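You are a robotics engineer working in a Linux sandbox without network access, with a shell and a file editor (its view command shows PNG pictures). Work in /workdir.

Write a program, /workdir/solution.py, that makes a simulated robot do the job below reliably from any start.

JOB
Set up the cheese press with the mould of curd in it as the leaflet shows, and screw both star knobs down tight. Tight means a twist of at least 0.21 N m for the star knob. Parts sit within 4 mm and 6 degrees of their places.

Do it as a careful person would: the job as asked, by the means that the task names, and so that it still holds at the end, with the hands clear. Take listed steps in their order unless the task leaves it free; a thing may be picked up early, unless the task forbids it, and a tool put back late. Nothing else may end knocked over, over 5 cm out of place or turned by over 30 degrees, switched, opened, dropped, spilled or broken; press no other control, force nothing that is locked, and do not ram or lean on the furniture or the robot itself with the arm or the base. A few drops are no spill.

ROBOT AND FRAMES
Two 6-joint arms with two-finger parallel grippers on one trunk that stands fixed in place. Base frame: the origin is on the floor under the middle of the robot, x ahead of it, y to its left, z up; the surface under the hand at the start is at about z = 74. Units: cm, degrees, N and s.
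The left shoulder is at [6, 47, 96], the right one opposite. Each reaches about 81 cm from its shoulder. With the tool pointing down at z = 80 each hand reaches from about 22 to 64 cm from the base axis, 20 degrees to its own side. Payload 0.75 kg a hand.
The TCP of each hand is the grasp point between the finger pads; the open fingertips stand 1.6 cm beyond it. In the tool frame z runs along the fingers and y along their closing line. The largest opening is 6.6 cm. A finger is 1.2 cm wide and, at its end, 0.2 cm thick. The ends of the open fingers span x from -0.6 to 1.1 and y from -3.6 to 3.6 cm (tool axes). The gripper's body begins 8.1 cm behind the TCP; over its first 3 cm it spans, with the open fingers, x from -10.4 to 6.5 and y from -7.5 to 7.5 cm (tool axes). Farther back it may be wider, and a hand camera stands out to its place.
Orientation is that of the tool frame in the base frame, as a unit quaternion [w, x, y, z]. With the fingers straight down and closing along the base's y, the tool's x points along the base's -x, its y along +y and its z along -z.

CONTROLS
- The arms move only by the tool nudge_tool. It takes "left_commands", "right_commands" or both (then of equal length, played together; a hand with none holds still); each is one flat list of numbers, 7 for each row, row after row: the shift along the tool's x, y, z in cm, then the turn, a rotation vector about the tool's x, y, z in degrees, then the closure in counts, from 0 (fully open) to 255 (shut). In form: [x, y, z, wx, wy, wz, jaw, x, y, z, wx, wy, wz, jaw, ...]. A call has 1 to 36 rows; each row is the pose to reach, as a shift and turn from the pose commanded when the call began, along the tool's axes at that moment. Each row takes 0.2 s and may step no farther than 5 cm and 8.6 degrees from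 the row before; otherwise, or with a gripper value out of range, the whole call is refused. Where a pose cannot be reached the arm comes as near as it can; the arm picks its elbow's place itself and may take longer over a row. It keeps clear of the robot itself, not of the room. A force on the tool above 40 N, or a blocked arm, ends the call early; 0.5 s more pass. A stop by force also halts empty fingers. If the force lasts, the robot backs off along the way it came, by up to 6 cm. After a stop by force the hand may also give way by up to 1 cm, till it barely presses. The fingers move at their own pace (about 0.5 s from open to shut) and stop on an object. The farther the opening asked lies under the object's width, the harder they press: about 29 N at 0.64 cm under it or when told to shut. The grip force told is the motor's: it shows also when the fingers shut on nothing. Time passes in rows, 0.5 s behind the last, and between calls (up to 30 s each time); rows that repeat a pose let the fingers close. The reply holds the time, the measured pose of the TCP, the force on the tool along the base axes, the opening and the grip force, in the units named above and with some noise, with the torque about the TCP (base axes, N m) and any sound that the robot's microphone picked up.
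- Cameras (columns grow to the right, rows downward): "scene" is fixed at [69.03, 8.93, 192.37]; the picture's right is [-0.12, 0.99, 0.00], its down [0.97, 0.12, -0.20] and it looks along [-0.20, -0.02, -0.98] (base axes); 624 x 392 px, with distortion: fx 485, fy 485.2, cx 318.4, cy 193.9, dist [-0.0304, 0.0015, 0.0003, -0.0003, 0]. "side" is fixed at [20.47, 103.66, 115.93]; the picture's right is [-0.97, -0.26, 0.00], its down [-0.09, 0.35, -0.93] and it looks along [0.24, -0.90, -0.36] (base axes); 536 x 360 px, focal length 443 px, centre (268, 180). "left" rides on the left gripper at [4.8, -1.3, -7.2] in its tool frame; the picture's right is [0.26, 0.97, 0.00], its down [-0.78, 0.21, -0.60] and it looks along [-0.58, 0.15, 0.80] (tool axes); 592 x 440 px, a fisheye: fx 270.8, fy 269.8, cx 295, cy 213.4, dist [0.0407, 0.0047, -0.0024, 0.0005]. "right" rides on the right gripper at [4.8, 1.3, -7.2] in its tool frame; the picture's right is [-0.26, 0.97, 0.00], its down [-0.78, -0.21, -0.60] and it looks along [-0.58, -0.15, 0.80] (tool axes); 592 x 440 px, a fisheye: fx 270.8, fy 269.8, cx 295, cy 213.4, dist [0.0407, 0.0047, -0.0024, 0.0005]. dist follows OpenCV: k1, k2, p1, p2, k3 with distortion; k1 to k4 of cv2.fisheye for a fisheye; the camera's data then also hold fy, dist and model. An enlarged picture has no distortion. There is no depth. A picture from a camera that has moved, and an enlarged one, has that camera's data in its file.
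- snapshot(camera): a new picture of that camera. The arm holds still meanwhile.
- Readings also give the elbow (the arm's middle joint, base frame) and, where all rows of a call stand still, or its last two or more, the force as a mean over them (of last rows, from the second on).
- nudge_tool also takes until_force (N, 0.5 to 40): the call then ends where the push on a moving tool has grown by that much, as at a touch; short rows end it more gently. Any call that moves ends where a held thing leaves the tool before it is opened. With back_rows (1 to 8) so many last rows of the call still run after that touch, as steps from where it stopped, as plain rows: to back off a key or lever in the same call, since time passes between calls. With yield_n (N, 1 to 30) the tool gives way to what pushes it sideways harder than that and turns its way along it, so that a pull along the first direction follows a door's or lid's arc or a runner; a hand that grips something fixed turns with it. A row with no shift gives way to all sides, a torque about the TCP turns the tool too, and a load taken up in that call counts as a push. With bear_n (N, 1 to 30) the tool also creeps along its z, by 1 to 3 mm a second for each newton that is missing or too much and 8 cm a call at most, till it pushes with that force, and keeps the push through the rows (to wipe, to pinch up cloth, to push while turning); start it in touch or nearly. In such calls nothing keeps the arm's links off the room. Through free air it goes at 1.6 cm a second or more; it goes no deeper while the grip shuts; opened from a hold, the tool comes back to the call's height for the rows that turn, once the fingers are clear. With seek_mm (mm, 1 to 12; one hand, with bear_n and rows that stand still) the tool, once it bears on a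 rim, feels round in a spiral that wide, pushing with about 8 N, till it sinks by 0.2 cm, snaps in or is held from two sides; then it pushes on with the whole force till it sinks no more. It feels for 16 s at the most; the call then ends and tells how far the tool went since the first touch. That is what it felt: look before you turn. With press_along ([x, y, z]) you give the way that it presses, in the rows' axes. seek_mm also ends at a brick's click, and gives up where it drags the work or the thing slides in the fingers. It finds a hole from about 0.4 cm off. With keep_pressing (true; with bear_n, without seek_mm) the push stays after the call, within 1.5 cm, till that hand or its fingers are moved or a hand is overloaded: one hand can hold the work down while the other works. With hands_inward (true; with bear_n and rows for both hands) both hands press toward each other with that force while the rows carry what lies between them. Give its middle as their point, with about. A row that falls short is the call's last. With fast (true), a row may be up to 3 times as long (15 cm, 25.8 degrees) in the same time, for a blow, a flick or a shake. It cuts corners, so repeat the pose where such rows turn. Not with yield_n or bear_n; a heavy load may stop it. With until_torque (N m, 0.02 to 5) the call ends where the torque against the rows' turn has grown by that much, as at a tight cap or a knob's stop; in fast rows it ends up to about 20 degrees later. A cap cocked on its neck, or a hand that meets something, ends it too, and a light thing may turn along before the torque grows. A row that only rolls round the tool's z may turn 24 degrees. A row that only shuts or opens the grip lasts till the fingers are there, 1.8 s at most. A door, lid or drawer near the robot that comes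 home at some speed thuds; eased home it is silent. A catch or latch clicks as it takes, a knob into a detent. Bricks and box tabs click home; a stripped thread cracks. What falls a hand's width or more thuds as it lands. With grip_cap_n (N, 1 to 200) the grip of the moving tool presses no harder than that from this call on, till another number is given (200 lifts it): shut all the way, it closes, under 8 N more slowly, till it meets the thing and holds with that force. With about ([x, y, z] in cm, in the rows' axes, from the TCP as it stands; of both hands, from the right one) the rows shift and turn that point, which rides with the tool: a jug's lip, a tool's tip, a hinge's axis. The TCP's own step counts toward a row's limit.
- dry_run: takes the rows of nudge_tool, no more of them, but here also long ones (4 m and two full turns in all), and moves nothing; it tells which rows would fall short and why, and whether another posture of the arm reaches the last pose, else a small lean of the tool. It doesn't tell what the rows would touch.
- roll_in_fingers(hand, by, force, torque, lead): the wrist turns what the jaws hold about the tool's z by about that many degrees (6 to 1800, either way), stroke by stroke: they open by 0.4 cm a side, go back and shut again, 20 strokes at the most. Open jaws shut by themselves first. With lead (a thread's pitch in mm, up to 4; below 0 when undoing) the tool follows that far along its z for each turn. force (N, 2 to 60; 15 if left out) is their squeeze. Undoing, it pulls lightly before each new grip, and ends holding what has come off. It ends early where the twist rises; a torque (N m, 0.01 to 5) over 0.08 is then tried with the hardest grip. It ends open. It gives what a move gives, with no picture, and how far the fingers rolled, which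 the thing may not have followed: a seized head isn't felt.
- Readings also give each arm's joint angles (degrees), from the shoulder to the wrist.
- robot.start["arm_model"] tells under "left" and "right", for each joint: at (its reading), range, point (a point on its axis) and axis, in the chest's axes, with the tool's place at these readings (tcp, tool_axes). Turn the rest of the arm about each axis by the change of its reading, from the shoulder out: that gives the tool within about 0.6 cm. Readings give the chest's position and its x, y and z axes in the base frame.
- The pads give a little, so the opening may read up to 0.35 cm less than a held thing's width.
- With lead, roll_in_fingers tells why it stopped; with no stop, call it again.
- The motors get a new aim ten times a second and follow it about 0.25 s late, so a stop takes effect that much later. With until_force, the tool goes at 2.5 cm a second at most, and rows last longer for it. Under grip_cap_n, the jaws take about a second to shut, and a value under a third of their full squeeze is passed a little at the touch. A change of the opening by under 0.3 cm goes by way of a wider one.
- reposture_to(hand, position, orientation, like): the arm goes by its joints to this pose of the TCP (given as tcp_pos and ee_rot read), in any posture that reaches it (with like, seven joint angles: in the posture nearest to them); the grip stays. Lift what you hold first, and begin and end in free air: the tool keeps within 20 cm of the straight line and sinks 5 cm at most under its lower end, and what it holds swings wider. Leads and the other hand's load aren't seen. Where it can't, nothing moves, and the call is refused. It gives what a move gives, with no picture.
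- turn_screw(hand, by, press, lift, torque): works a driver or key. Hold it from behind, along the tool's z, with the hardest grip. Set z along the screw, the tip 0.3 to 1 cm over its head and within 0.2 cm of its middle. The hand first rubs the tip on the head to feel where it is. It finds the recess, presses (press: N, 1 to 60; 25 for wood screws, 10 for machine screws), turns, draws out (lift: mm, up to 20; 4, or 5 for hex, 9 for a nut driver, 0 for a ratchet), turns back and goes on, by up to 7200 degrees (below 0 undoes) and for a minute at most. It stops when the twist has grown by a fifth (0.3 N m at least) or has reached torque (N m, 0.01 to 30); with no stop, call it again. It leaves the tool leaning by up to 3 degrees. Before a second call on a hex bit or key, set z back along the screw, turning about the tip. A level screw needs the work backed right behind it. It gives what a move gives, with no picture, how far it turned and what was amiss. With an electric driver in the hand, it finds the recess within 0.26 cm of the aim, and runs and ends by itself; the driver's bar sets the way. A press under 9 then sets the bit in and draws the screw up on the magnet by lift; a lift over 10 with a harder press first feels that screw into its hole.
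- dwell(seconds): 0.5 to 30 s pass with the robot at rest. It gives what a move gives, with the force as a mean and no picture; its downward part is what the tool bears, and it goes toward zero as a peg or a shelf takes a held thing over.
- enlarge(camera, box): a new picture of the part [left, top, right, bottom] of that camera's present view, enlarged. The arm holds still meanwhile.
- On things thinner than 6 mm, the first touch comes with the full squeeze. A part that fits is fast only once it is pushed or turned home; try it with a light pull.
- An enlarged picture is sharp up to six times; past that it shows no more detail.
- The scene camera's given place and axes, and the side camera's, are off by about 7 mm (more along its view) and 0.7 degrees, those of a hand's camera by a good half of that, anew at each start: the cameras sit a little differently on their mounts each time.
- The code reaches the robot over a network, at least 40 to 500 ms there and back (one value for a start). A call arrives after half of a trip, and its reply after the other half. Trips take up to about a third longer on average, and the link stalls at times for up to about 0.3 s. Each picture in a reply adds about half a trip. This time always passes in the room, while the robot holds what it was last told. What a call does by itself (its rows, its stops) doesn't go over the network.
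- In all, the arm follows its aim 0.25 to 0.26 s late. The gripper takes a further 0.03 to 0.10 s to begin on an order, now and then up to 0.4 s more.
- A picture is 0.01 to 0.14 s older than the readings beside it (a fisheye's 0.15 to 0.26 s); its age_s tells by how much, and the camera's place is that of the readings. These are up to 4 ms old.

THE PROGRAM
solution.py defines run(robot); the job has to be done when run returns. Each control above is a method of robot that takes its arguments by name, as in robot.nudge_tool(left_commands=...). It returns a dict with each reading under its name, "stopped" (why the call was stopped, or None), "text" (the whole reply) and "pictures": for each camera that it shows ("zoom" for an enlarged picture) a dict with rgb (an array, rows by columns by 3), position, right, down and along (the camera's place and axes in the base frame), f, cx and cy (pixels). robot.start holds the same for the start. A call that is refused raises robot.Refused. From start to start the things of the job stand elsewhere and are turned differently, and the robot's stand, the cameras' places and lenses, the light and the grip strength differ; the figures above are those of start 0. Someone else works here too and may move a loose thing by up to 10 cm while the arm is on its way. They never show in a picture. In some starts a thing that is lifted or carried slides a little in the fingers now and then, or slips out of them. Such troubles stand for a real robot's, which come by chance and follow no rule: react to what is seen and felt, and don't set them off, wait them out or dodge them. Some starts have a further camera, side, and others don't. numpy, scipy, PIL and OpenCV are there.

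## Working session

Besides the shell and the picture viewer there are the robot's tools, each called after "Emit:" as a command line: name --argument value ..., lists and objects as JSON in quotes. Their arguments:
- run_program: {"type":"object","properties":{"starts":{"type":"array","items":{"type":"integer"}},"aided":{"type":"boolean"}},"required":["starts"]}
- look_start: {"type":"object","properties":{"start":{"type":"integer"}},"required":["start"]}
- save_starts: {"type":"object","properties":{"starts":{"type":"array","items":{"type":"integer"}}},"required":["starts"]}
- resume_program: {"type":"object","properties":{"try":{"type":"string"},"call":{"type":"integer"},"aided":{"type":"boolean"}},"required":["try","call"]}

Start 0 reads:
time: 0.0
left_tcp_pos: [31.47, 16.3, 103.58]
left_ee_rot: [-0.003, 0.001, 1.0, 0.005]
left_contact_force: [0.4, 1.5, 0.4]
left_moment: [-0.02, 0.0, -0.01]
left_width: 6.57
left_finger_force: 0.0
left_joint angles: [50.3, 8.2, 0.0, 84.3, 0.0, 88.3, 50.2]
left_elbow: [12.65, 39.1, 124.71]
right_tcp_pos: [33.63, -11.01, 101.89]
right_ee_rot: [-0.003, -0.001, 1.0, -0.006]
right_contact_force: [0.1, -0.2, -0.3]
right_moment: [0.0, 0.0, 0.04]
right_width: 6.62
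right_finger_force: 0.1
right_joint angles: [52.5, 19.6, 0.0, 71.2, -0.1, 90.1, 52.4]
right_elbow: [15.41, -34.61, 122.45]
chest position: [-0.0, 0.02, 96.0]
chest axes: [[1.0, 0.0, 0.0], [0.0, 1.0, 0.0], [0.0, 0.0, 1.0]]
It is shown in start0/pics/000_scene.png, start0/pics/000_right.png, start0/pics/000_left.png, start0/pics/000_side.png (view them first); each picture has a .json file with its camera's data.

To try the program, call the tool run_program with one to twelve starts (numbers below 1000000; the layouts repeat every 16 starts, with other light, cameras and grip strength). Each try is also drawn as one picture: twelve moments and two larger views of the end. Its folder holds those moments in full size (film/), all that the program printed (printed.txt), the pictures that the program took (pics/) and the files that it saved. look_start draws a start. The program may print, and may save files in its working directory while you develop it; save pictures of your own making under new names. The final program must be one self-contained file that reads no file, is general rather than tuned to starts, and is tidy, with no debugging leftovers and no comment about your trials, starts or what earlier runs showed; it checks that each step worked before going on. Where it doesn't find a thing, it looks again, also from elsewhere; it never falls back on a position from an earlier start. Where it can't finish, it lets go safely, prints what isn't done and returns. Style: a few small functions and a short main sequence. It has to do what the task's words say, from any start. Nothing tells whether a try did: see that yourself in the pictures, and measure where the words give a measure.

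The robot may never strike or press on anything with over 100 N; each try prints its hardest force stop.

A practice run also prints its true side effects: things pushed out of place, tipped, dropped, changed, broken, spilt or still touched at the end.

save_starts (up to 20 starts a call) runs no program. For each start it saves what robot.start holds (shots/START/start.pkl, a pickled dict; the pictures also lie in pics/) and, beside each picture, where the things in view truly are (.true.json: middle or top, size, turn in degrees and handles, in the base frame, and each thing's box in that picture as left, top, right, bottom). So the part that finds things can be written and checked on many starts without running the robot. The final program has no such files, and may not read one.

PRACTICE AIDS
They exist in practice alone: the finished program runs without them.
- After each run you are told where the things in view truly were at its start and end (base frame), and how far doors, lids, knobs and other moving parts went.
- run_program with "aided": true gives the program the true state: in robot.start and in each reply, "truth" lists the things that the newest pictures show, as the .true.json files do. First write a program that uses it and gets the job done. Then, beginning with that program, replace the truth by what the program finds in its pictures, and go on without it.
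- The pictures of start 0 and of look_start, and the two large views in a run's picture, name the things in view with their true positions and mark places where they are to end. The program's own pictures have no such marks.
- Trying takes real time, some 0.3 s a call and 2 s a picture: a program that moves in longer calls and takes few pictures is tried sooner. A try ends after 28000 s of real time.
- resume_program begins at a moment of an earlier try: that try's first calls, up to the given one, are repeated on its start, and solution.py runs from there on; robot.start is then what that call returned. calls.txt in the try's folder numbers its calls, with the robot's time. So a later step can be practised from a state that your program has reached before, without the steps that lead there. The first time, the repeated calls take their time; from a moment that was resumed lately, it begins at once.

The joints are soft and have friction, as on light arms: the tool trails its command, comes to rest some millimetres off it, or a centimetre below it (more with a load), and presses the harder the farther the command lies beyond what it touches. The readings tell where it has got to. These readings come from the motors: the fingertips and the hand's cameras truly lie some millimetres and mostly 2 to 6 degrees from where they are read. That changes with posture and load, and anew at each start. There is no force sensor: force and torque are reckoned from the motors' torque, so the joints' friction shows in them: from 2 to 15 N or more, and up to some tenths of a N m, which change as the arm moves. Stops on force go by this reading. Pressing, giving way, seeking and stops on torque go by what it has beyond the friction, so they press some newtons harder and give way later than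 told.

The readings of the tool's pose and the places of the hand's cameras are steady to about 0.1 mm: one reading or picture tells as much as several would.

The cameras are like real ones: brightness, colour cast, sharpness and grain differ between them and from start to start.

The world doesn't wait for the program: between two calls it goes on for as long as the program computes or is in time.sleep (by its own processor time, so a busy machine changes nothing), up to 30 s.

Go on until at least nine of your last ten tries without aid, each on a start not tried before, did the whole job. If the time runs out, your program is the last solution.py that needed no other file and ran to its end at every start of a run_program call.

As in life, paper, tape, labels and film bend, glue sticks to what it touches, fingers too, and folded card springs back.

```bash
cd /workdir; ls -laR . | head -50; for f in start0/pics/*.json; do echo $f; cat $f; echo; done; nproc; free -g; python3 -c "import cv2, scipy, numpy; print(cv2.__version__, scipy.__version__, numpy.__version__)"; python3 --version; pip list 2>/dev/null
```

```text
.:
total 16
drwxr-xr-x  4 agent agent 4096 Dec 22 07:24 .
drwxr-xr-x 22 root  root  4096 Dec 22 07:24 ..
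drwxr-xr-x  2 agent agent 4096 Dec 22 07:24 pics
drwxr-xr-x  3 agent agent 4096 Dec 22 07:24 start0

./pics:
total 8
drwxr-xr-x 2 agent agent 4096 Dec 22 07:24 .
drwxr-xr-x 4 agent agent 4096 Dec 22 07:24 ..

./start0:
total 12
drwxr-xr-x 3 agent agent 4096 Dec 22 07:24 .
drwxr-xr-x 4 agent agent 4096 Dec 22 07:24 ..
drwxr-xr-x 2 agent agent 4096 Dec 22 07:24 pics

./start0/pics:
total 1340
drwxr-xr-x 2 agent agent   4096 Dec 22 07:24 .
drwxr-xr-x 3 agent agent   4096 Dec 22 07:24 ..
-rw-r--r-- 1 agent agent    269 Jan  1  1970 000_left.json
-rw-r--r-- 1 agent agent 357988 Jan  1  1970 000_left.png
-rw-r--r-- 1 agent agent    271 Jan  1  1970 000_right.json
-rw-r--r-- 1 agent agent 351493 Jan  1  1970 000_right.png
-rw-r--r-- 1 agent agent    271 Jan  1  1970 000_scene.json
-rw-r--r-- 1 agent agent 344077 Jan  1  1970 000_scene.png
-rw-r--r-- 1 agent agent    197 Jan  1  1970 000_side.json
-rw-r--r-- 1 agent agent 283604 Jan  1  1970 000_side.png
start0/pics/000_left.json
{"position": [26.75, 14.95, 110.69], "right": [-0.2564, 0.9665, 0.0129], "down": [0.78, 0.199, 0.5933], "along": [0.5708, 0.1621, -0.8049], "f": 270.8, "cx": 295.0, "cy": 213.4, "fy": 269.8, "dist": [0.0407, 0.0047, -0.0024, 0.0005], "model": "fisheye", "age_s": 0.208}
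start0/pics/000_right.json
{"position": [28.95, -9.64, 109.12], "right": [0.253, 0.9673, -0.0133], "down": [0.7809, -0.196, 0.593], "along": [0.5711, -0.1604, -0.8051], "f": 270.8, "cx": 295.0, "cy": 213.4, "fy": 269.8, "dist": [0.0407, 0.0047, -0.0024, 0.0005], "model": "fisheye", "age_s": 0.189}
start0/pics/000_scene.json
{"position": [69.03, 8.93, 192.37], "right": [-0.1185, 0.993, 0.0], "down": [0.9721, 0.116, -0.2037], "along": [-0.2023, -0.0241, -0.979], "f": 485.0, "cx": 318.4, "cy": 193.9, "fy": 485.2, "dist": [-0.0304, 0.0015, 0.0003, -0.0003, 0], "model": "radial", "age_s": 0.076}
start0/pics/000_side.json
{"position": [20.47, 103.66, 115.93], "right": [-0.9661, -0.2583, 0.0], "down": [-0.0929, 0.3473, -0.9332], "along": [0.241, -0.9015, -0.3595], "f": 443.1, "cx": 268.0, "cy": 180.0, "age_s": 0.105}
2
               total        used        free      shared  buff/cache   available
Mem:               3           0           3           0           0           3
Swap:              0           0           0
4.12.0 1.16.1 2.3.5
Python 3.13.15
```

View /workdir/start0/pics/000_scene.png

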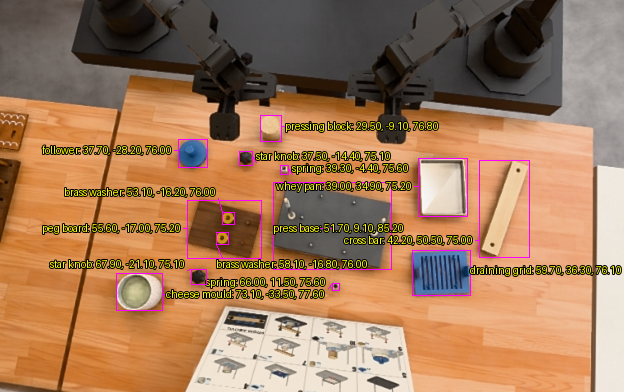

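View /workdir/start0/pics/000_right.png

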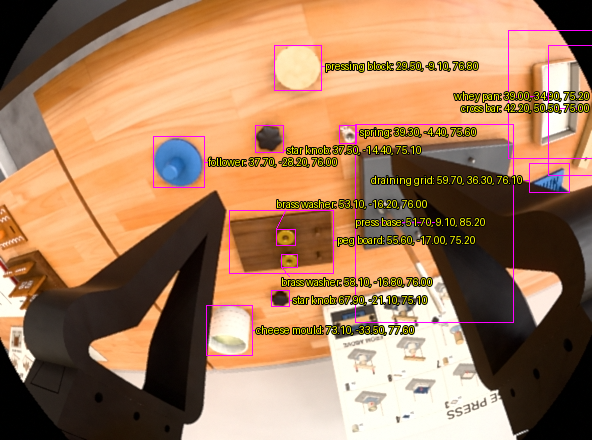

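View /workdir/start0/pics/000_left.png

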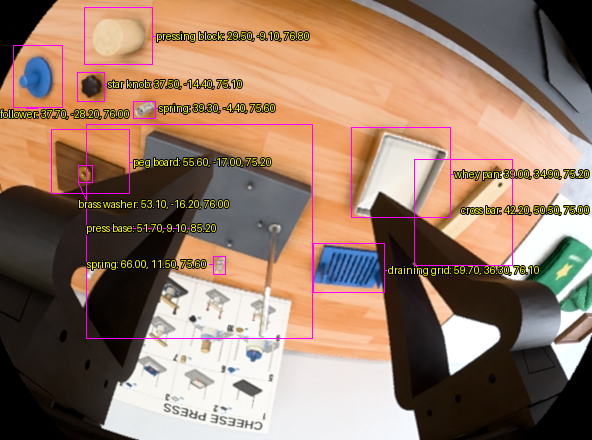

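View /workdir/start0/pics/000_side.png

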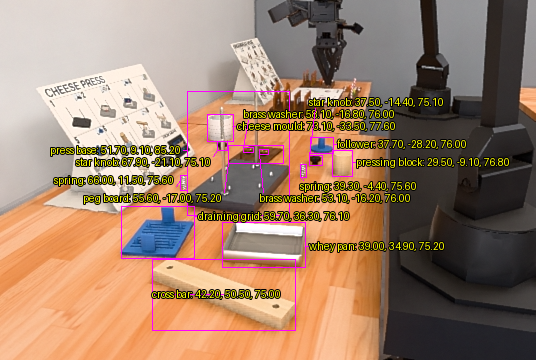

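Emit:
save_starts --starts '[0,1,2,3,4,5,6,7,8,9,10,11,12,13,14,15]'

```text
shots/0: start.pkl, pics/000_scene.true.json, pics/000_right.true.json, pics/000_left.true.json, pics/000_side.true.json
shots/1: start.pkl, pics/000_scene.true.json, pics/000_right.true.json, pics/000_left.true.json, pics/000_side.true.json
shots/2: start.pkl, pics/000_scene.true.json, pics/000_right.true.json, pics/000_left.true.json, pics/000_side.true.json
shots/3: start.pkl, pics/000_scene.true.json, pics/000_right.true.json, pics/000_left.true.json, pics/000_side.true.json
shots/4: start.pkl, pics/000_scene.true.json, pics/000_right.true.json, pics/000_left.true.json, pics/000_side.true.json
shots/5: start.pkl, pics/000_scene.true.json, pics/000_right.true.json, pics/000_left.true.json, pics/000_side.true.json
shots/6: start.pkl, pics/000_scene.true.json, pics/000_right.true.json, pics/000_left.true.json, pics/000_side.true.json
shots/7: start.pkl, pics/000_scene.true.json, pics/000_right.true.json, pics/000_left.true.json, pics/000_side.true.json
shots/8: start.pkl, pics/000_scene.true.json, pics/000_right.true.json, pics/000_left.true.json, pics/000_side.true.json
shots/9: start.pkl, pics/000_scene.true.json, pics/000_right.true.json, pics/000_left.true.json, pics/000_side.true.json
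shots/10: start.pkl, pics/000_scene.true.json, pics/000_right.true.json, pics/000_left.true.json, pics/000_side.true.json
shots/11: start.pkl, pics/000_scene.true.json, pics/000_right.true.json, pics/000_left.true.json, pics/000_side.true.json
shots/12: start.pkl, pics/000_scene.true.json, pics/000_right.true.json, pics/000_left.true.json, pics/000_side.true.json
shots/13: start.pkl, pics/000_scene.true.json, pics/000_right.true.json, pics/000_left.true.json, pics/000_side.true.json
shots/14: start.pkl, pics/000_scene.true.json, pics/000_right.true.json, pics/000_left.true.json, pics/000_side.true.json
shots/15: start.pkl, pics/000_scene.true.json, pics/000_right.true.json, pics/000_left.true.json, pics/000_side.true.json
```

```bash
cd /workdir; ls -R shots | head -40; cat shots/0/pics/*scene*.true.json; python3 -c "
import pickle
d=pickle.load(open('shots/0/start.pkl','rb'))
for k,v in d.items():
    if k=='pictures':
        for c,p in v.items(): print(c,{a:(b if a!='rgb' else b.shape) for a,b in p.items()})
    else: print(k,repr(v))
"
```

```text
shots:
0
1
10
11
12
13
14
15
2
3
4
5
6
7
8
9

shots/0:
pics
start.pkl

shots/0/pics:
000_left.json
000_left.png
000_left.true.json
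000_right.json
000_right.png
000_right.true.json
000_scene.json
000_scene.png
000_scene.true.json
000_side.json
000_side.png
000_side.true.json

shots/1:
pics
start.pkl

{"time_s": 0.0, "things": [{"name": "press base", "centre": [51.7, 9.1, 85.2], "size": [26.0, 16.0, 22.5], "yaw": -95.0, "tilt": 0, "foot_top_z": [74.0, 96.5], "box": [273, 182, 391, 269]}, {"name": "whey pan", "centre": [39.0, 34.9, 75.2], "size": [14.0, 11.0, 2.4], "yaw": 7.0, "tilt": 0, "foot_top_z": [74.0, 76.4], "box": [418, 158, 467, 216]}, {"name": "draining grid", "centre": [59.7, 36.3, 76.1], "size": [13.1, 10.1, 4.2], "yaw": -81.0, "tilt": 0, "foot_top_z": [74.0, 78.2], "box": [412, 250, 470, 295]}, {"name": "cheese mould", "centre": [73.1, -33.5, 77.6], "size": [8.2, 8.2, 7.2], "yaw": -21.0, "tilt": 0, "foot_top_z": [74.0, 81.2], "box": [116, 273, 162, 310]}, {"name": "follower", "centre": [37.7, -28.2, 76.0], "size": [7.2, 7.2, 4.0], "yaw": -100.0, "tilt": 0, "foot_top_z": [74.0, 78.0], "box": [178, 139, 207, 167]}, {"name": "pressing block", "centre": [29.5, -9.1, 76.8], "size": [4.8, 4.8, 5.6], "yaw": -40.0, "tilt": 0, "foot_top_z": [74.0, 79.6], "box": [260, 115, 281, 141]}, {"name": "cross bar", "centre": [42.2, 50.5, 75.0], "size": [24.0, 4.0, 2.0], "yaw": -16.0, "tilt": 0, "foot_top_z": [74.0, 76.0], "box": [479, 160, 529, 257]}, {"name": "spring", "centre": [39.3, -4.4, 75.6], "size": [1.6, 1.6, 3.2], "yaw": -119.0, "tilt": 0, "foot_top_z": [74.0, 77.2], "box": [280, 165, 288, 174]}, {"name": "brass washer", "centre": [58.1, -16.8, 76.0], "size": [2.8, 2.8, 0.5], "yaw": -97.0, "tilt": 0, "foot_top_z": [75.8, 76.3], "box": [216, 232, 228, 244]}, {"name": "spring", "centre": [66.0, 11.5, 75.6], "size": [1.6, 1.6, 3.2], "yaw": -151.0, "tilt": 0, "foot_top_z": [74.0, 77.2], "box": [332, 283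, 339, 290]}, {"name": "brass washer", "centre": [53.1, -16.2, 76.0], "size": [2.8, 2.8, 0.5], "yaw": -97.0, "tilt": 0, "foot_top_z": [75.8, 76.3], "box": [222, 212, 234, 224]}, {"name": "star knob", "centre": [67.9, -21.1, 75.1], "size": [3.3, 3.3, 2.3], "yaw": 33.0, "tilt": 0, "foot_top_z": [74.0, 76.3], "box": [191, 269, 206, 284]}, {"name": "star knob", "centre": [37.5, -14.4, 75.1], "size": [3.3, 3.3, 2.3], "yaw": 32.0, "tilt": 0, "foot_top_z": [74.0, 76.3], "box": [239, 151, 252, 165]}, {"name": "peg board", "centre": [55.6, -17.0, 75.2], "size": [11.0, 16.0, 2.4], "yaw": 173.0, "tilt": 0, "foot_top_z": [74.0, 76.4], "box": [187, 200, 261, 258]}]}stopped None
text 'time: 0.0\nleft_tcp_pos: [31.47, 16.3, 103.58]\nleft_ee_rot: [-0.003, 0.001, 1.0, 0.005]\nleft_contact_force: [0.4, 1.5, 0.4]\nleft_moment: [-0.02, 0.0, -0.01]\nleft_width: 6.57\nleft_finger_force: 0.0\nleft_joint angles: [50.3, 8.2, 0.0, 84.3, 0.0, 88.3, 50.2]\nleft_elbow: [12.65, 39.1, 124.71]\nright_tcp_pos: [33.63, -11.01, 101.89]\nright_ee_rot: [-0.003, -0.001, 1.0, -0.006]\nright_contact_force: [0.1, -0.2, -0.3]\nright_moment: [0.0, 0.0, 0.04]\nright_width: 6.62\nright_finger_force: 0.1\nright_joint angles: [52.5, 19.6, 0.0, 71.2, -0.1, 90.1, 52.4]\nright_elbow: [15.41, -34.61, 122.45]\nchest position: [-0.0, 0.02, 96.0]\nchest axes: [[1.0, 0.0, 0.0], [0.0, 1.0, 0.0], [0.0, 0.0, 1.0]]'
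time 0.0
left_tcp_pos [31.47, 16.3, 103.58]
left_ee_rot [-0.003, 0.001, 1.0, 0.005]
left_contact_force [0.4, 1.5, 0.4]
left_moment [-0.02, 0.0, -0.01]
left_width 6.57
left_finger_force 0.0
left_joint angles [50.3, 8.2, 0.0, 84.3, 0.0, 88.3, 50.2]
left_elbow [12.65, 39.1, 124.71]
right_tcp_pos [33.63, -11.01, 101.89]
right_ee_rot [-0.003, -0.001, 1.0, -0.006]
right_contact_force [0.1, -0.2, -0.3]
right_moment [0.0, 0.0, 0.04]
right_width 6.62
right_finger_force 0.1
right_joint angles [52.5, 19.6, 0.0, 71.2, -0.1, 90.1, 52.4]
right_elbow [15.41, -34.61, 122.45]
chest position [-0.0, 0.02, 96.0]
chest axes [[1.0, 0.0, 0.0], [0.0, 1.0, 0.0], [0.0, 0.0, 1.0]]
scene {'position': array([ 69.03,   8.93, 192.37]), 'right': array([-0.1185,  0.993 ,  0.    ]), 'down': array([ 0.9721,  0.116 , -0.2037]), 'along': array([-0.2023, -0.0241, -0.979 ]), 'f': 485.0, 'cx': 318.4, 'cy': 193.9, 'fy': 485.2, 'dist': array([-0.0304,  0.0015,  0.0003, -0.0003,  0.    ]), 'model': 'radial', 'age_s': 0.076, 'rgb': (392, 624, 3)}
right {'position': array([ 28.95,  -9.64, 109.12]), 'right': array([ 0.253 ,  0.9673, -0.0133]), 'down': array([ 0.7809, -0.196 ,  0.593 ]), 'along': array([ 0.5711, -0.1604, -0.8051]), 'f': 270.8, 'cx': 295.0, 'cy': 213.4, 'fy': 269.8, 'dist': array([ 0.0407,  0.0047, -0.0024,  0.0005]), 'model': 'fisheye', 'age_s': 0.189, 'rgb': (440, 592, 3)}
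left {'position': array([ 26.75,  14.95, 110.69]), 'right': array([-0.2564,  0.9665,  0.0129]), 'down': array([0.78  , 0.199 , 0.5933]), 'along': array([ 0.5708,  0.1621, -0.8049]), 'f': 270.8, 'cx': 295.0, 'cy': 213.4, 'fy': 269.8, 'dist': array([ 0.0407,  0.0047, -0.0024,  0.0005]), 'model': 'fisheye', 'age_s': 0.208, 'rgb': (440, 592, 3)}
side {'position': array([ 20.47, 103.66, 115.93]), 'right': array([-0.9661, -0.2583,  0.    ]), 'down': array([-0.0929,  0.3473, -0.9332]), 'along': array([ 0.241 , -0.9015, -0.3595]), 'f': 443.1, 'cx': 268.0, 'cy': 180.0, 'age_s': 0.105, 'rgb': (360, 536, 3)}
arm_model {'left': {'at': [50.32, 8.21, 0.0, 84.28, -0.02, 88.27, 50.2], 'range': [[-175.0, 175.0], [-104.0, 70.0], [0.0, 0.0], [2.0, 178.0], [-175.0, 175.0], [-105.0, 126.0], [-175.0, 175.0]], 'point': [[6.0, 47.0, -4.8], [6.0, 47.0, 0.0], [6.0, 47.0, 0.0], [12.5, 39.17, 28.84], [25.25, 23.79, 27.98], [31.63, 16.1, 27.54], [31.55, 16.21, 17.07]], 'axis': [[0.0, 0.0, -1.0], [0.7697, 0.6385, 0.0], [0.0, 0.0, 0.0], [0.7697, 0.6385, 0.0], [-0.6379, 0.7689, 0.0433], [0.7697, 0.6384, 0.0004], [0.0082, -0.0104, 0.9999]], 'slides': [False, False, False, False, False, False, False], 'tcp': [31.48, 16.31, 7.57], 'tool_axes': [[-1.0, 0.0014, 0.0074], [0.0015, 0.9999, 0.0104], [-0.0074, 0.0104, -0.9999]]}, 'right': {'at': [52.51, 19.61, 0.0, 71.15, -0.08, 90.1, 52.38], 'range': [[-175.0, 175.0], [-104.0, 70.0], [0.0, 0.0], [2.0, 178.0], [-175.0, 175.0], [-105.0, 126.0], [-175.0, 175.0]], 'point': [[6.0, -47.0, -4.81], [6.0, -47.0, 0.0], [6.0, -47.0, 0.0], [15.54, -34.56, 26.26], [27.72, -18.69, 25.99], [33.8, -10.76, 25.86], [33.72, -10.89, 15.39]], 'axis': [[0.0, 0.0, 1.0], [-0.7934, 0.6087, 0.0], [0.0, 0.0, 0.0], [-0.7934, 0.6087, 0.0], [0.6086, 0.7933, -0.0134], [-0.7934, 0.6087, -0.0013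], [-0.0082, -0.0128, -0.9999]], 'slides': [False, False, False, False, False, False, False], 'tcp': [33.65, -11.02, 5.89], 'tool_axes': [[-1.0, -0.0013, 0.0074], [-0.0014, 0.9999, -0.0128], [-0.0074, -0.0128, -0.9999]]}}
```

```bash
cd /workdir; cat > solution.py <<'EOF'
import numpy as np, cv2
def run(robot):
    r = robot.enlarge(camera="scene", box=[180,290,420,392])
    print(r["text"])
    for box in ([200,300,310,392],[300,300,420,392],[260,180,400,280],[180,190,270,270],[400,150,540,300],[100,260,180,320],[170,110,300,180]):
        r = robot.enlarge(camera="scene", box=box)
    r = robot.enlarge(camera="side", box=[30,50,200,190])
    r = robot.enlarge(camera="side", box=[170,80,370,220])
    r = robot.enlarge(camera="side", box=[110,190,320,340])
    r = robot.enlarge(camera="left", box=[130,270,300,440])
    r = robot.enlarge(camera="right", box=[320,270,520,440])
    print({k:v for k,v in r["pictures"]["zoom"].items() if k!="rgb"}, r["pictures"]["zoom"]["rgb"].shape)
    print(dir(robot))
EOF
python3 - <<'EOF'
import cv2, numpy as np
ims=[cv2.imread(f'/workdir/shots/{i}/pics/000_scene.png') for i in range(16)]
for im in ims: print(im.shape)
def pad(im):
    o=np.zeros((440,660,3),np.uint8); h,w=im.shape[:2]; o[:h,:w]=im[:440,:660]; return o
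ims=[pad(i) for i in ims]
for k in range(4):
    cv2.imwrite(f'/tmp/m{k}.png',np.vstack([np.hstack(ims[4*k:4*k+2]),np.hstack(ims[4*k+2:4*k+4])]))
EOF
```

```text
(392, 624, 3)
(392, 624, 3)
(392, 624, 3)
(392, 624, 3)
(392, 624, 3)
(392, 624, 3)
(392, 624, 3)
(392, 624, 3)
(392, 624, 3)
(392, 624, 3)
(392, 624, 3)
(392, 624, 3)
(392, 624, 3)
(392, 624, 3)
(392, 624, 3)
(392, 624, 3)
```

Emit:
run_program --starts '[0]'

```text
start 0: the program ran to its end; ended at 1 s after 13 calls; force stops 0; side effects: none; picture: runs/002_start0/film.png
truly, at the start (base frame, cm): press base middle [51.7, 9.1, 85.2], turned -95.0 degrees; whey pan middle [39.0, 34.9, 75.2], turned 7.0 degrees; draining grid middle [59.7, 36.3, 76.1], turned -81.0 degrees; cheese mould middle [73.1, -33.5, 77.6], turned -21.0 degrees; follower middle [37.7, -28.2, 76.0], turned -100.0 degrees; pressing block middle [29.5, -9.1, 76.8], turned -40.0 degrees; cross bar middle [42.2, 50.5, 75.0], turned -16.0 degrees; spring middle [39.3, -4.4, 75.6], turned -119.0 degrees; brass washer middle [58.1, -16.8, 76.0], turned -97.0 degrees; spring middle [66.0, 11.5, 75.6], turned -151.0 degrees; brass washer middle [53.1, -16.2, 76.0], turned -97.0 degrees; star knob middle [67.9, -21.1, 75.1], turned 33.0 degrees; star knob middle [37.5, -14.4, 75.1], turned 32.0 degrees; peg board middle [55.6, -17.0, 75.2], turned 173.0 degrees
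truly, at the end (base frame, cm): press base middle [51.7, 9.1, 85.2], turned -95.0 degrees; whey pan middle [39.0, 34.9, 75.2], turned 7.0 degrees; draining grid middle [59.7, 36.3, 76.1], turned -81.0 degrees; cheese mould middle [73.1, -33.5, 77.6], turned -21.0 degrees; follower middle [37.7, -28.2, 76.0], turned -100.0 degrees; pressing block middle [29.5, -9.1, 76.8], turned -40.0 degrees; cross bar middle [42.2, 50.5, 75.0], turned -16.0 degrees; spring middle [39.3, -4.4, 75.6], turned -119.0 degrees; brass washer middle [58.1, -16.8, 76.0], turned -97.0 degrees; spring middle [66.0, 11.5, 75.6], turned -151.0 degrees; brass washer middle [53.1, -16.2, 76.0], turned -97.0 degrees; star knob middle [67.9, -21.1, 75.1], turned 33.0 degrees; star knob middle [37.5, -14.4, 75.1], turned 32.0 degrees; peg board middle [55.6, -17.0, 75.2], turned 173.0 degrees
2.58 times; it has an f, cx and cy of its own
{'position': array([ 28.95,  -9.63, 109.1 ]), 'right': array([ 0.253 ,  0.9674, -0.0122]), 'down': array([ 0.7804, -0.1966,  0.5935]), 'along': array([ 0.5717, -0.1597, -0.8048]), 'f': 435.9, 'cx': -41.1, 'cy': -70.6, 'age_s': 0.204} (592, 592, 3)
['Refused', '__class__', '__delattr__', '__dict__', '__dir__', '__doc__', '__eq__', '__firstlineno__', '__format__', '__ge__', '__getattr__', '__getattribute__', '__getstate__', '__gt__', '__hash__', '__init__', '__init_subclass__', '__le__', '__lt__', '__module__', '__ne__', '__new__', '__reduce__', '__reduce_ex__', '__repr__', '__setattr__', '__sizeof__', '__static_attributes__', '__str__', '__subclasshook__', '__weakref__', '_answer', '_n', 'start']
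```

```bash
cd /workdir; ls -R runs/002_start0 | head -80; cat runs/002_start0/printed.txt; cat runs/002_start0/calls.txt
```

```text
runs/002_start0:
calls.txt
film
film.png
pics
printed.txt
solution.py

runs/002_start0/film:
00_0s.png
01_0s.png
02_0s.png
03_0s.png
04_0s.png
05_0s.png
06_1s.png
07_1s.png
08_1s.png
09_1s.png
10_1s.png
11_1s.png

runs/002_start0/pics:
000_left.json
000_left.png
000_right.json
000_right.png
000_scene.json
000_scene.png
000_side.json
000_side.png
001_zoom.json
001_zoom.png
002_zoom.json
002_zoom.png
003_zoom.json
003_zoom.png
004_zoom.json
004_zoom.png
005_zoom.json
005_zoom.png
006_zoom.json
006_zoom.png
007_zoom.json
007_zoom.png
008_zoom.json
008_zoom.png
009_zoom.json
009_zoom.png
010_zoom.json
010_zoom.png
011_zoom.json
011_zoom.png
012_zoom.json
012_zoom.png
013_zoom.json
013_zoom.png
2.58 times; it has an f, cx and cy of its own
{'position': array([ 28.95,  -9.63, 109.1 ]), 'right': array([ 0.253 ,  0.9674, -0.0122]), 'down': array([ 0.7804, -0.1966,  0.5935]), 'along': array([ 0.5717, -0.1597, -0.8048]), 'f': 435.9, 'cx': -41.1, 'cy': -70.6, 'age_s': 0.204} (592, 592, 3)
['Refused', '__class__', '__delattr__', '__dict__', '__dir__', '__doc__', '__eq__', '__firstlineno__', '__format__', '__ge__', '__getattr__', '__getattribute__', '__getstate__', '__gt__', '__hash__', '__init__', '__init_subclass__', '__le__', '__lt__', '__module__', '__ne__', '__new__', '__reduce__', '__reduce_ex__', '__repr__', '__setattr__', '__sizeof__', '__static_attributes__', '__str__', '__subclasshook__', '__weakref__', '_answer', '_n', 'start']
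1 0.1 s enlarge
2 0.1 s enlarge
3 0.2 s enlarge
4 0.3 s enlarge
5 0.4 s enlarge
6 0.4 s enlarge
7 0.5 s enlarge
8 0.6 s enlarge
9 0.7 s enlarge
10 0.8 s enlarge
11 0.8 s enlarge
12 0.9 s enlarge
13 1.0 s enlarge
```

View /workdir/runs/002_start0/film.png

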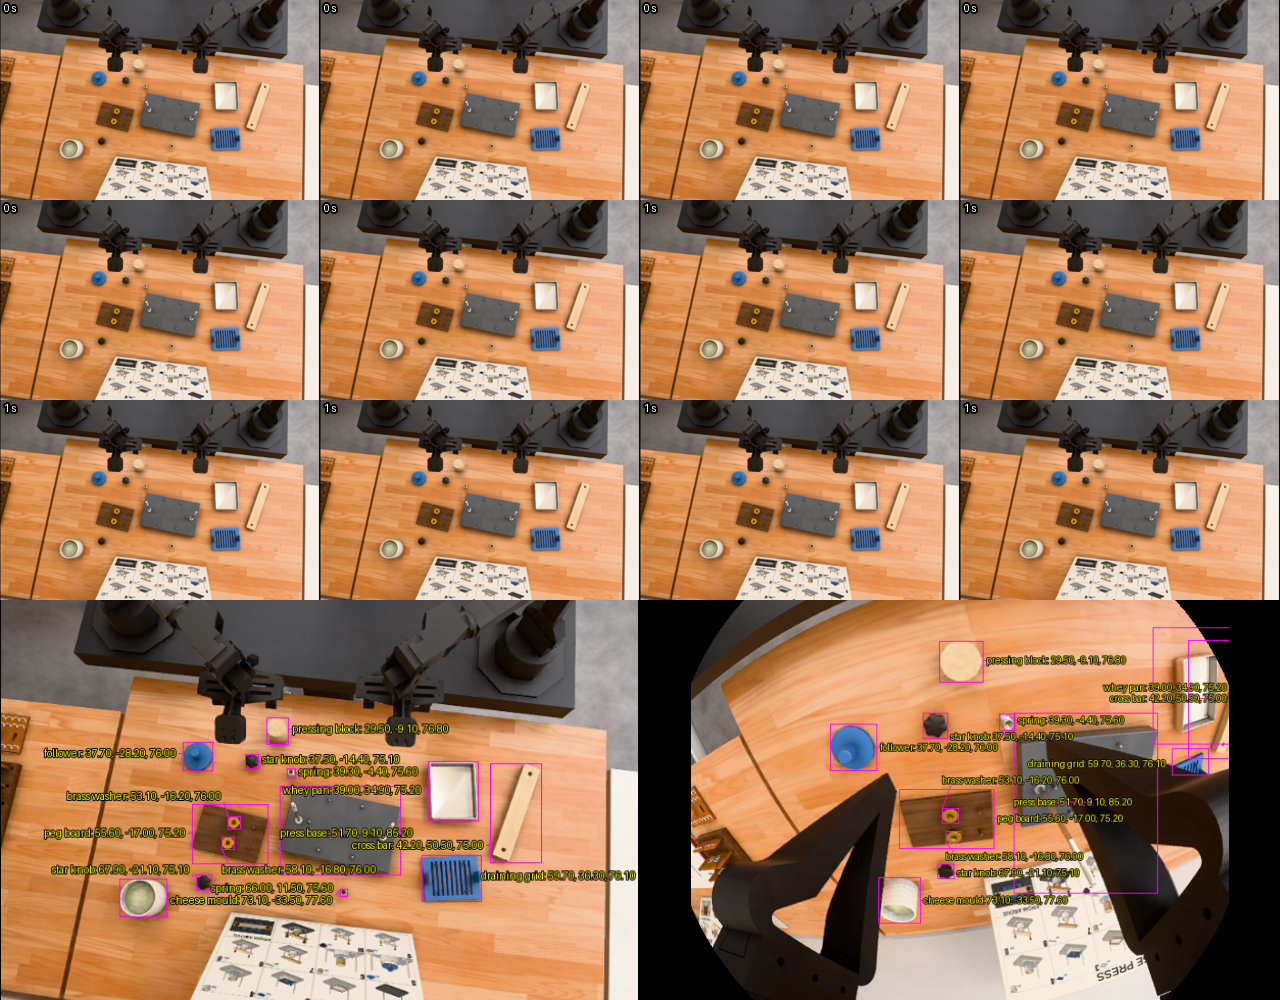

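```bash
cd /workdir; python3 - <<'EOF'
import cv2, numpy as np
P='runs/002_start0/pics/'
for i in range(1,14): print(i, cv2.imread(P+f'{i:03d}_zoom.png').shape)
a=cv2.imread(P+'002_zoom.png'); b=cv2.imread(P+'003_zoom.png')
h=min(a.shape[0],b.shape[0])
a=cv2.resize(a,None,fx=520/a.shape[0],fy=520/a.shape[0]); b=cv2.resize(b,None,fx=520/b.shape[0],fy=520/b.shape[0])
cv2.imwrite('/tmp/a.png',cv2.rotate(np.hstack([a[:520],b[:520]]),cv2.ROTATE_180))
a=cv2.imread(P+'012_zoom.png'); b=cv2.imread(P+'013_zoom.png')
cv2.imwrite('/tmp/b.png',cv2.rotate(np.hstack([a[:592],b[:592]]),cv2.ROTATE_180))
EOF
```

```text
1 (388, 624, 3)
2 (388, 624, 3)
3 (388, 624, 3)
4 (388, 624, 3)
5 (388, 624, 3)
6 (388, 624, 3)
7 (388, 624, 3)
8 (388, 624, 3)
9 (360, 536, 3)
10 (360, 536, 3)
11 (360, 536, 3)
12 (592, 592, 3)
13 (592, 592, 3)
```

View /tmp/a.png

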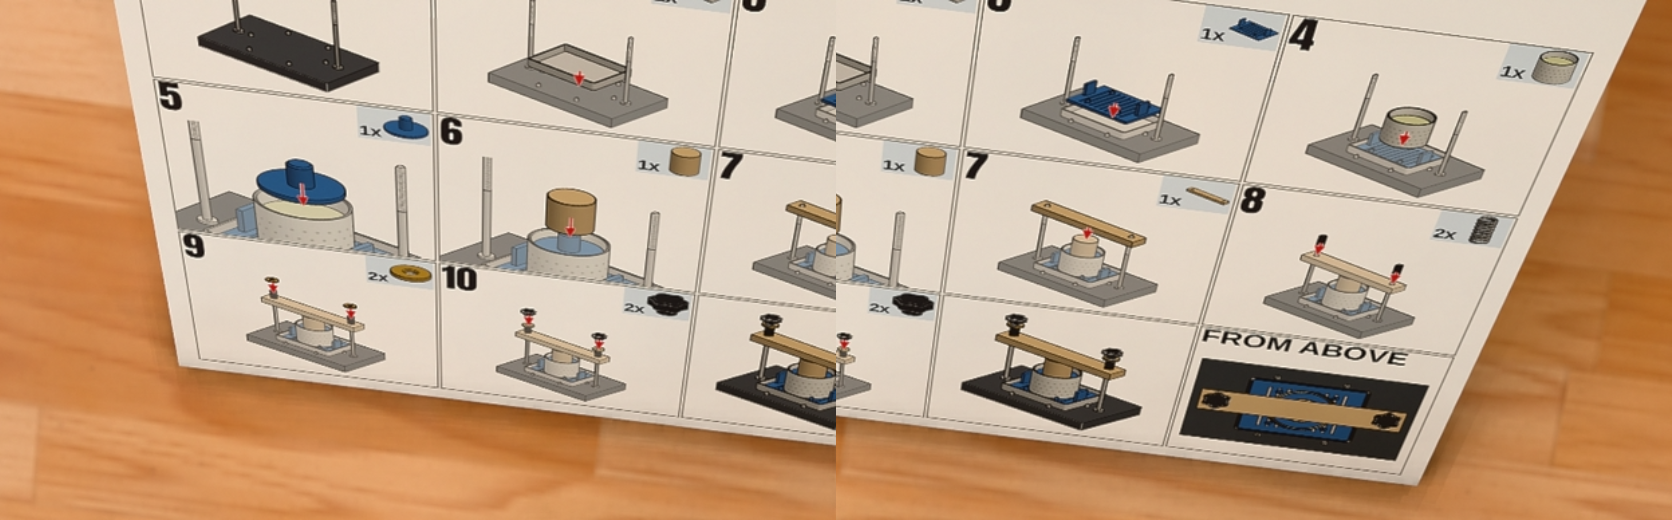

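View /tmp/b.png

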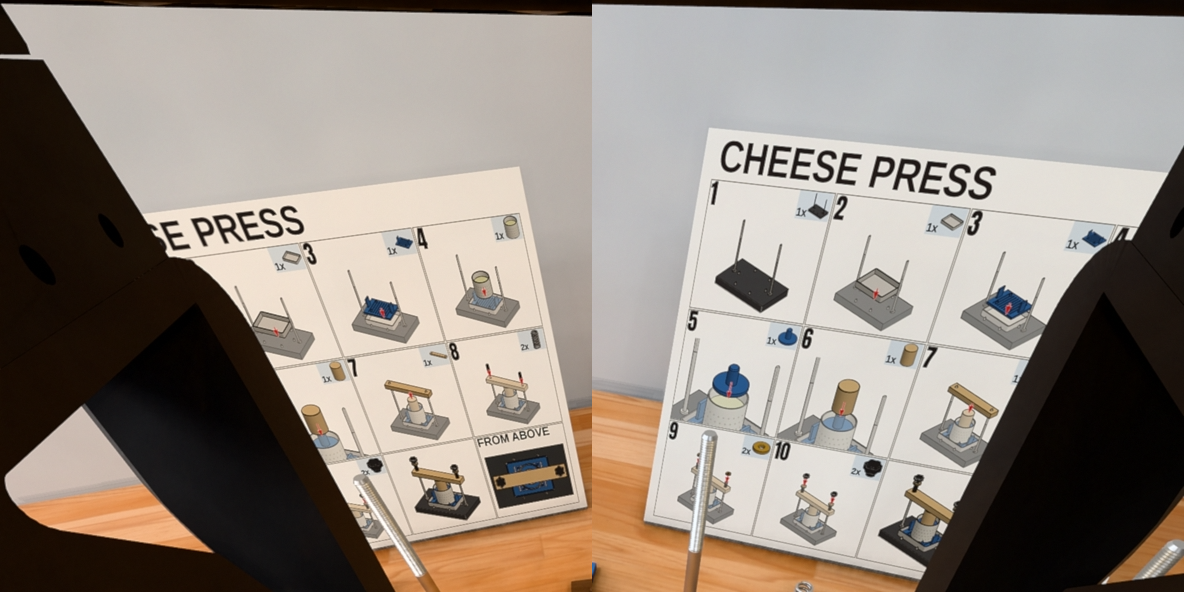

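```bash
cd /workdir; python3 - <<'EOF'
import cv2, numpy as np
P='runs/002_start0/pics/'
I=lambda i: cv2.imread(P+f'{i:03d}_zoom.png')
cv2.imwrite('/tmp/a.png',np.vstack([np.hstack([I(4),I(5)]),np.hstack([I(6),I(8)])]))
cv2.imwrite('/tmp/b.png',np.hstack([I(10),I(11)]))
EOF
```

```text
(no output)
```

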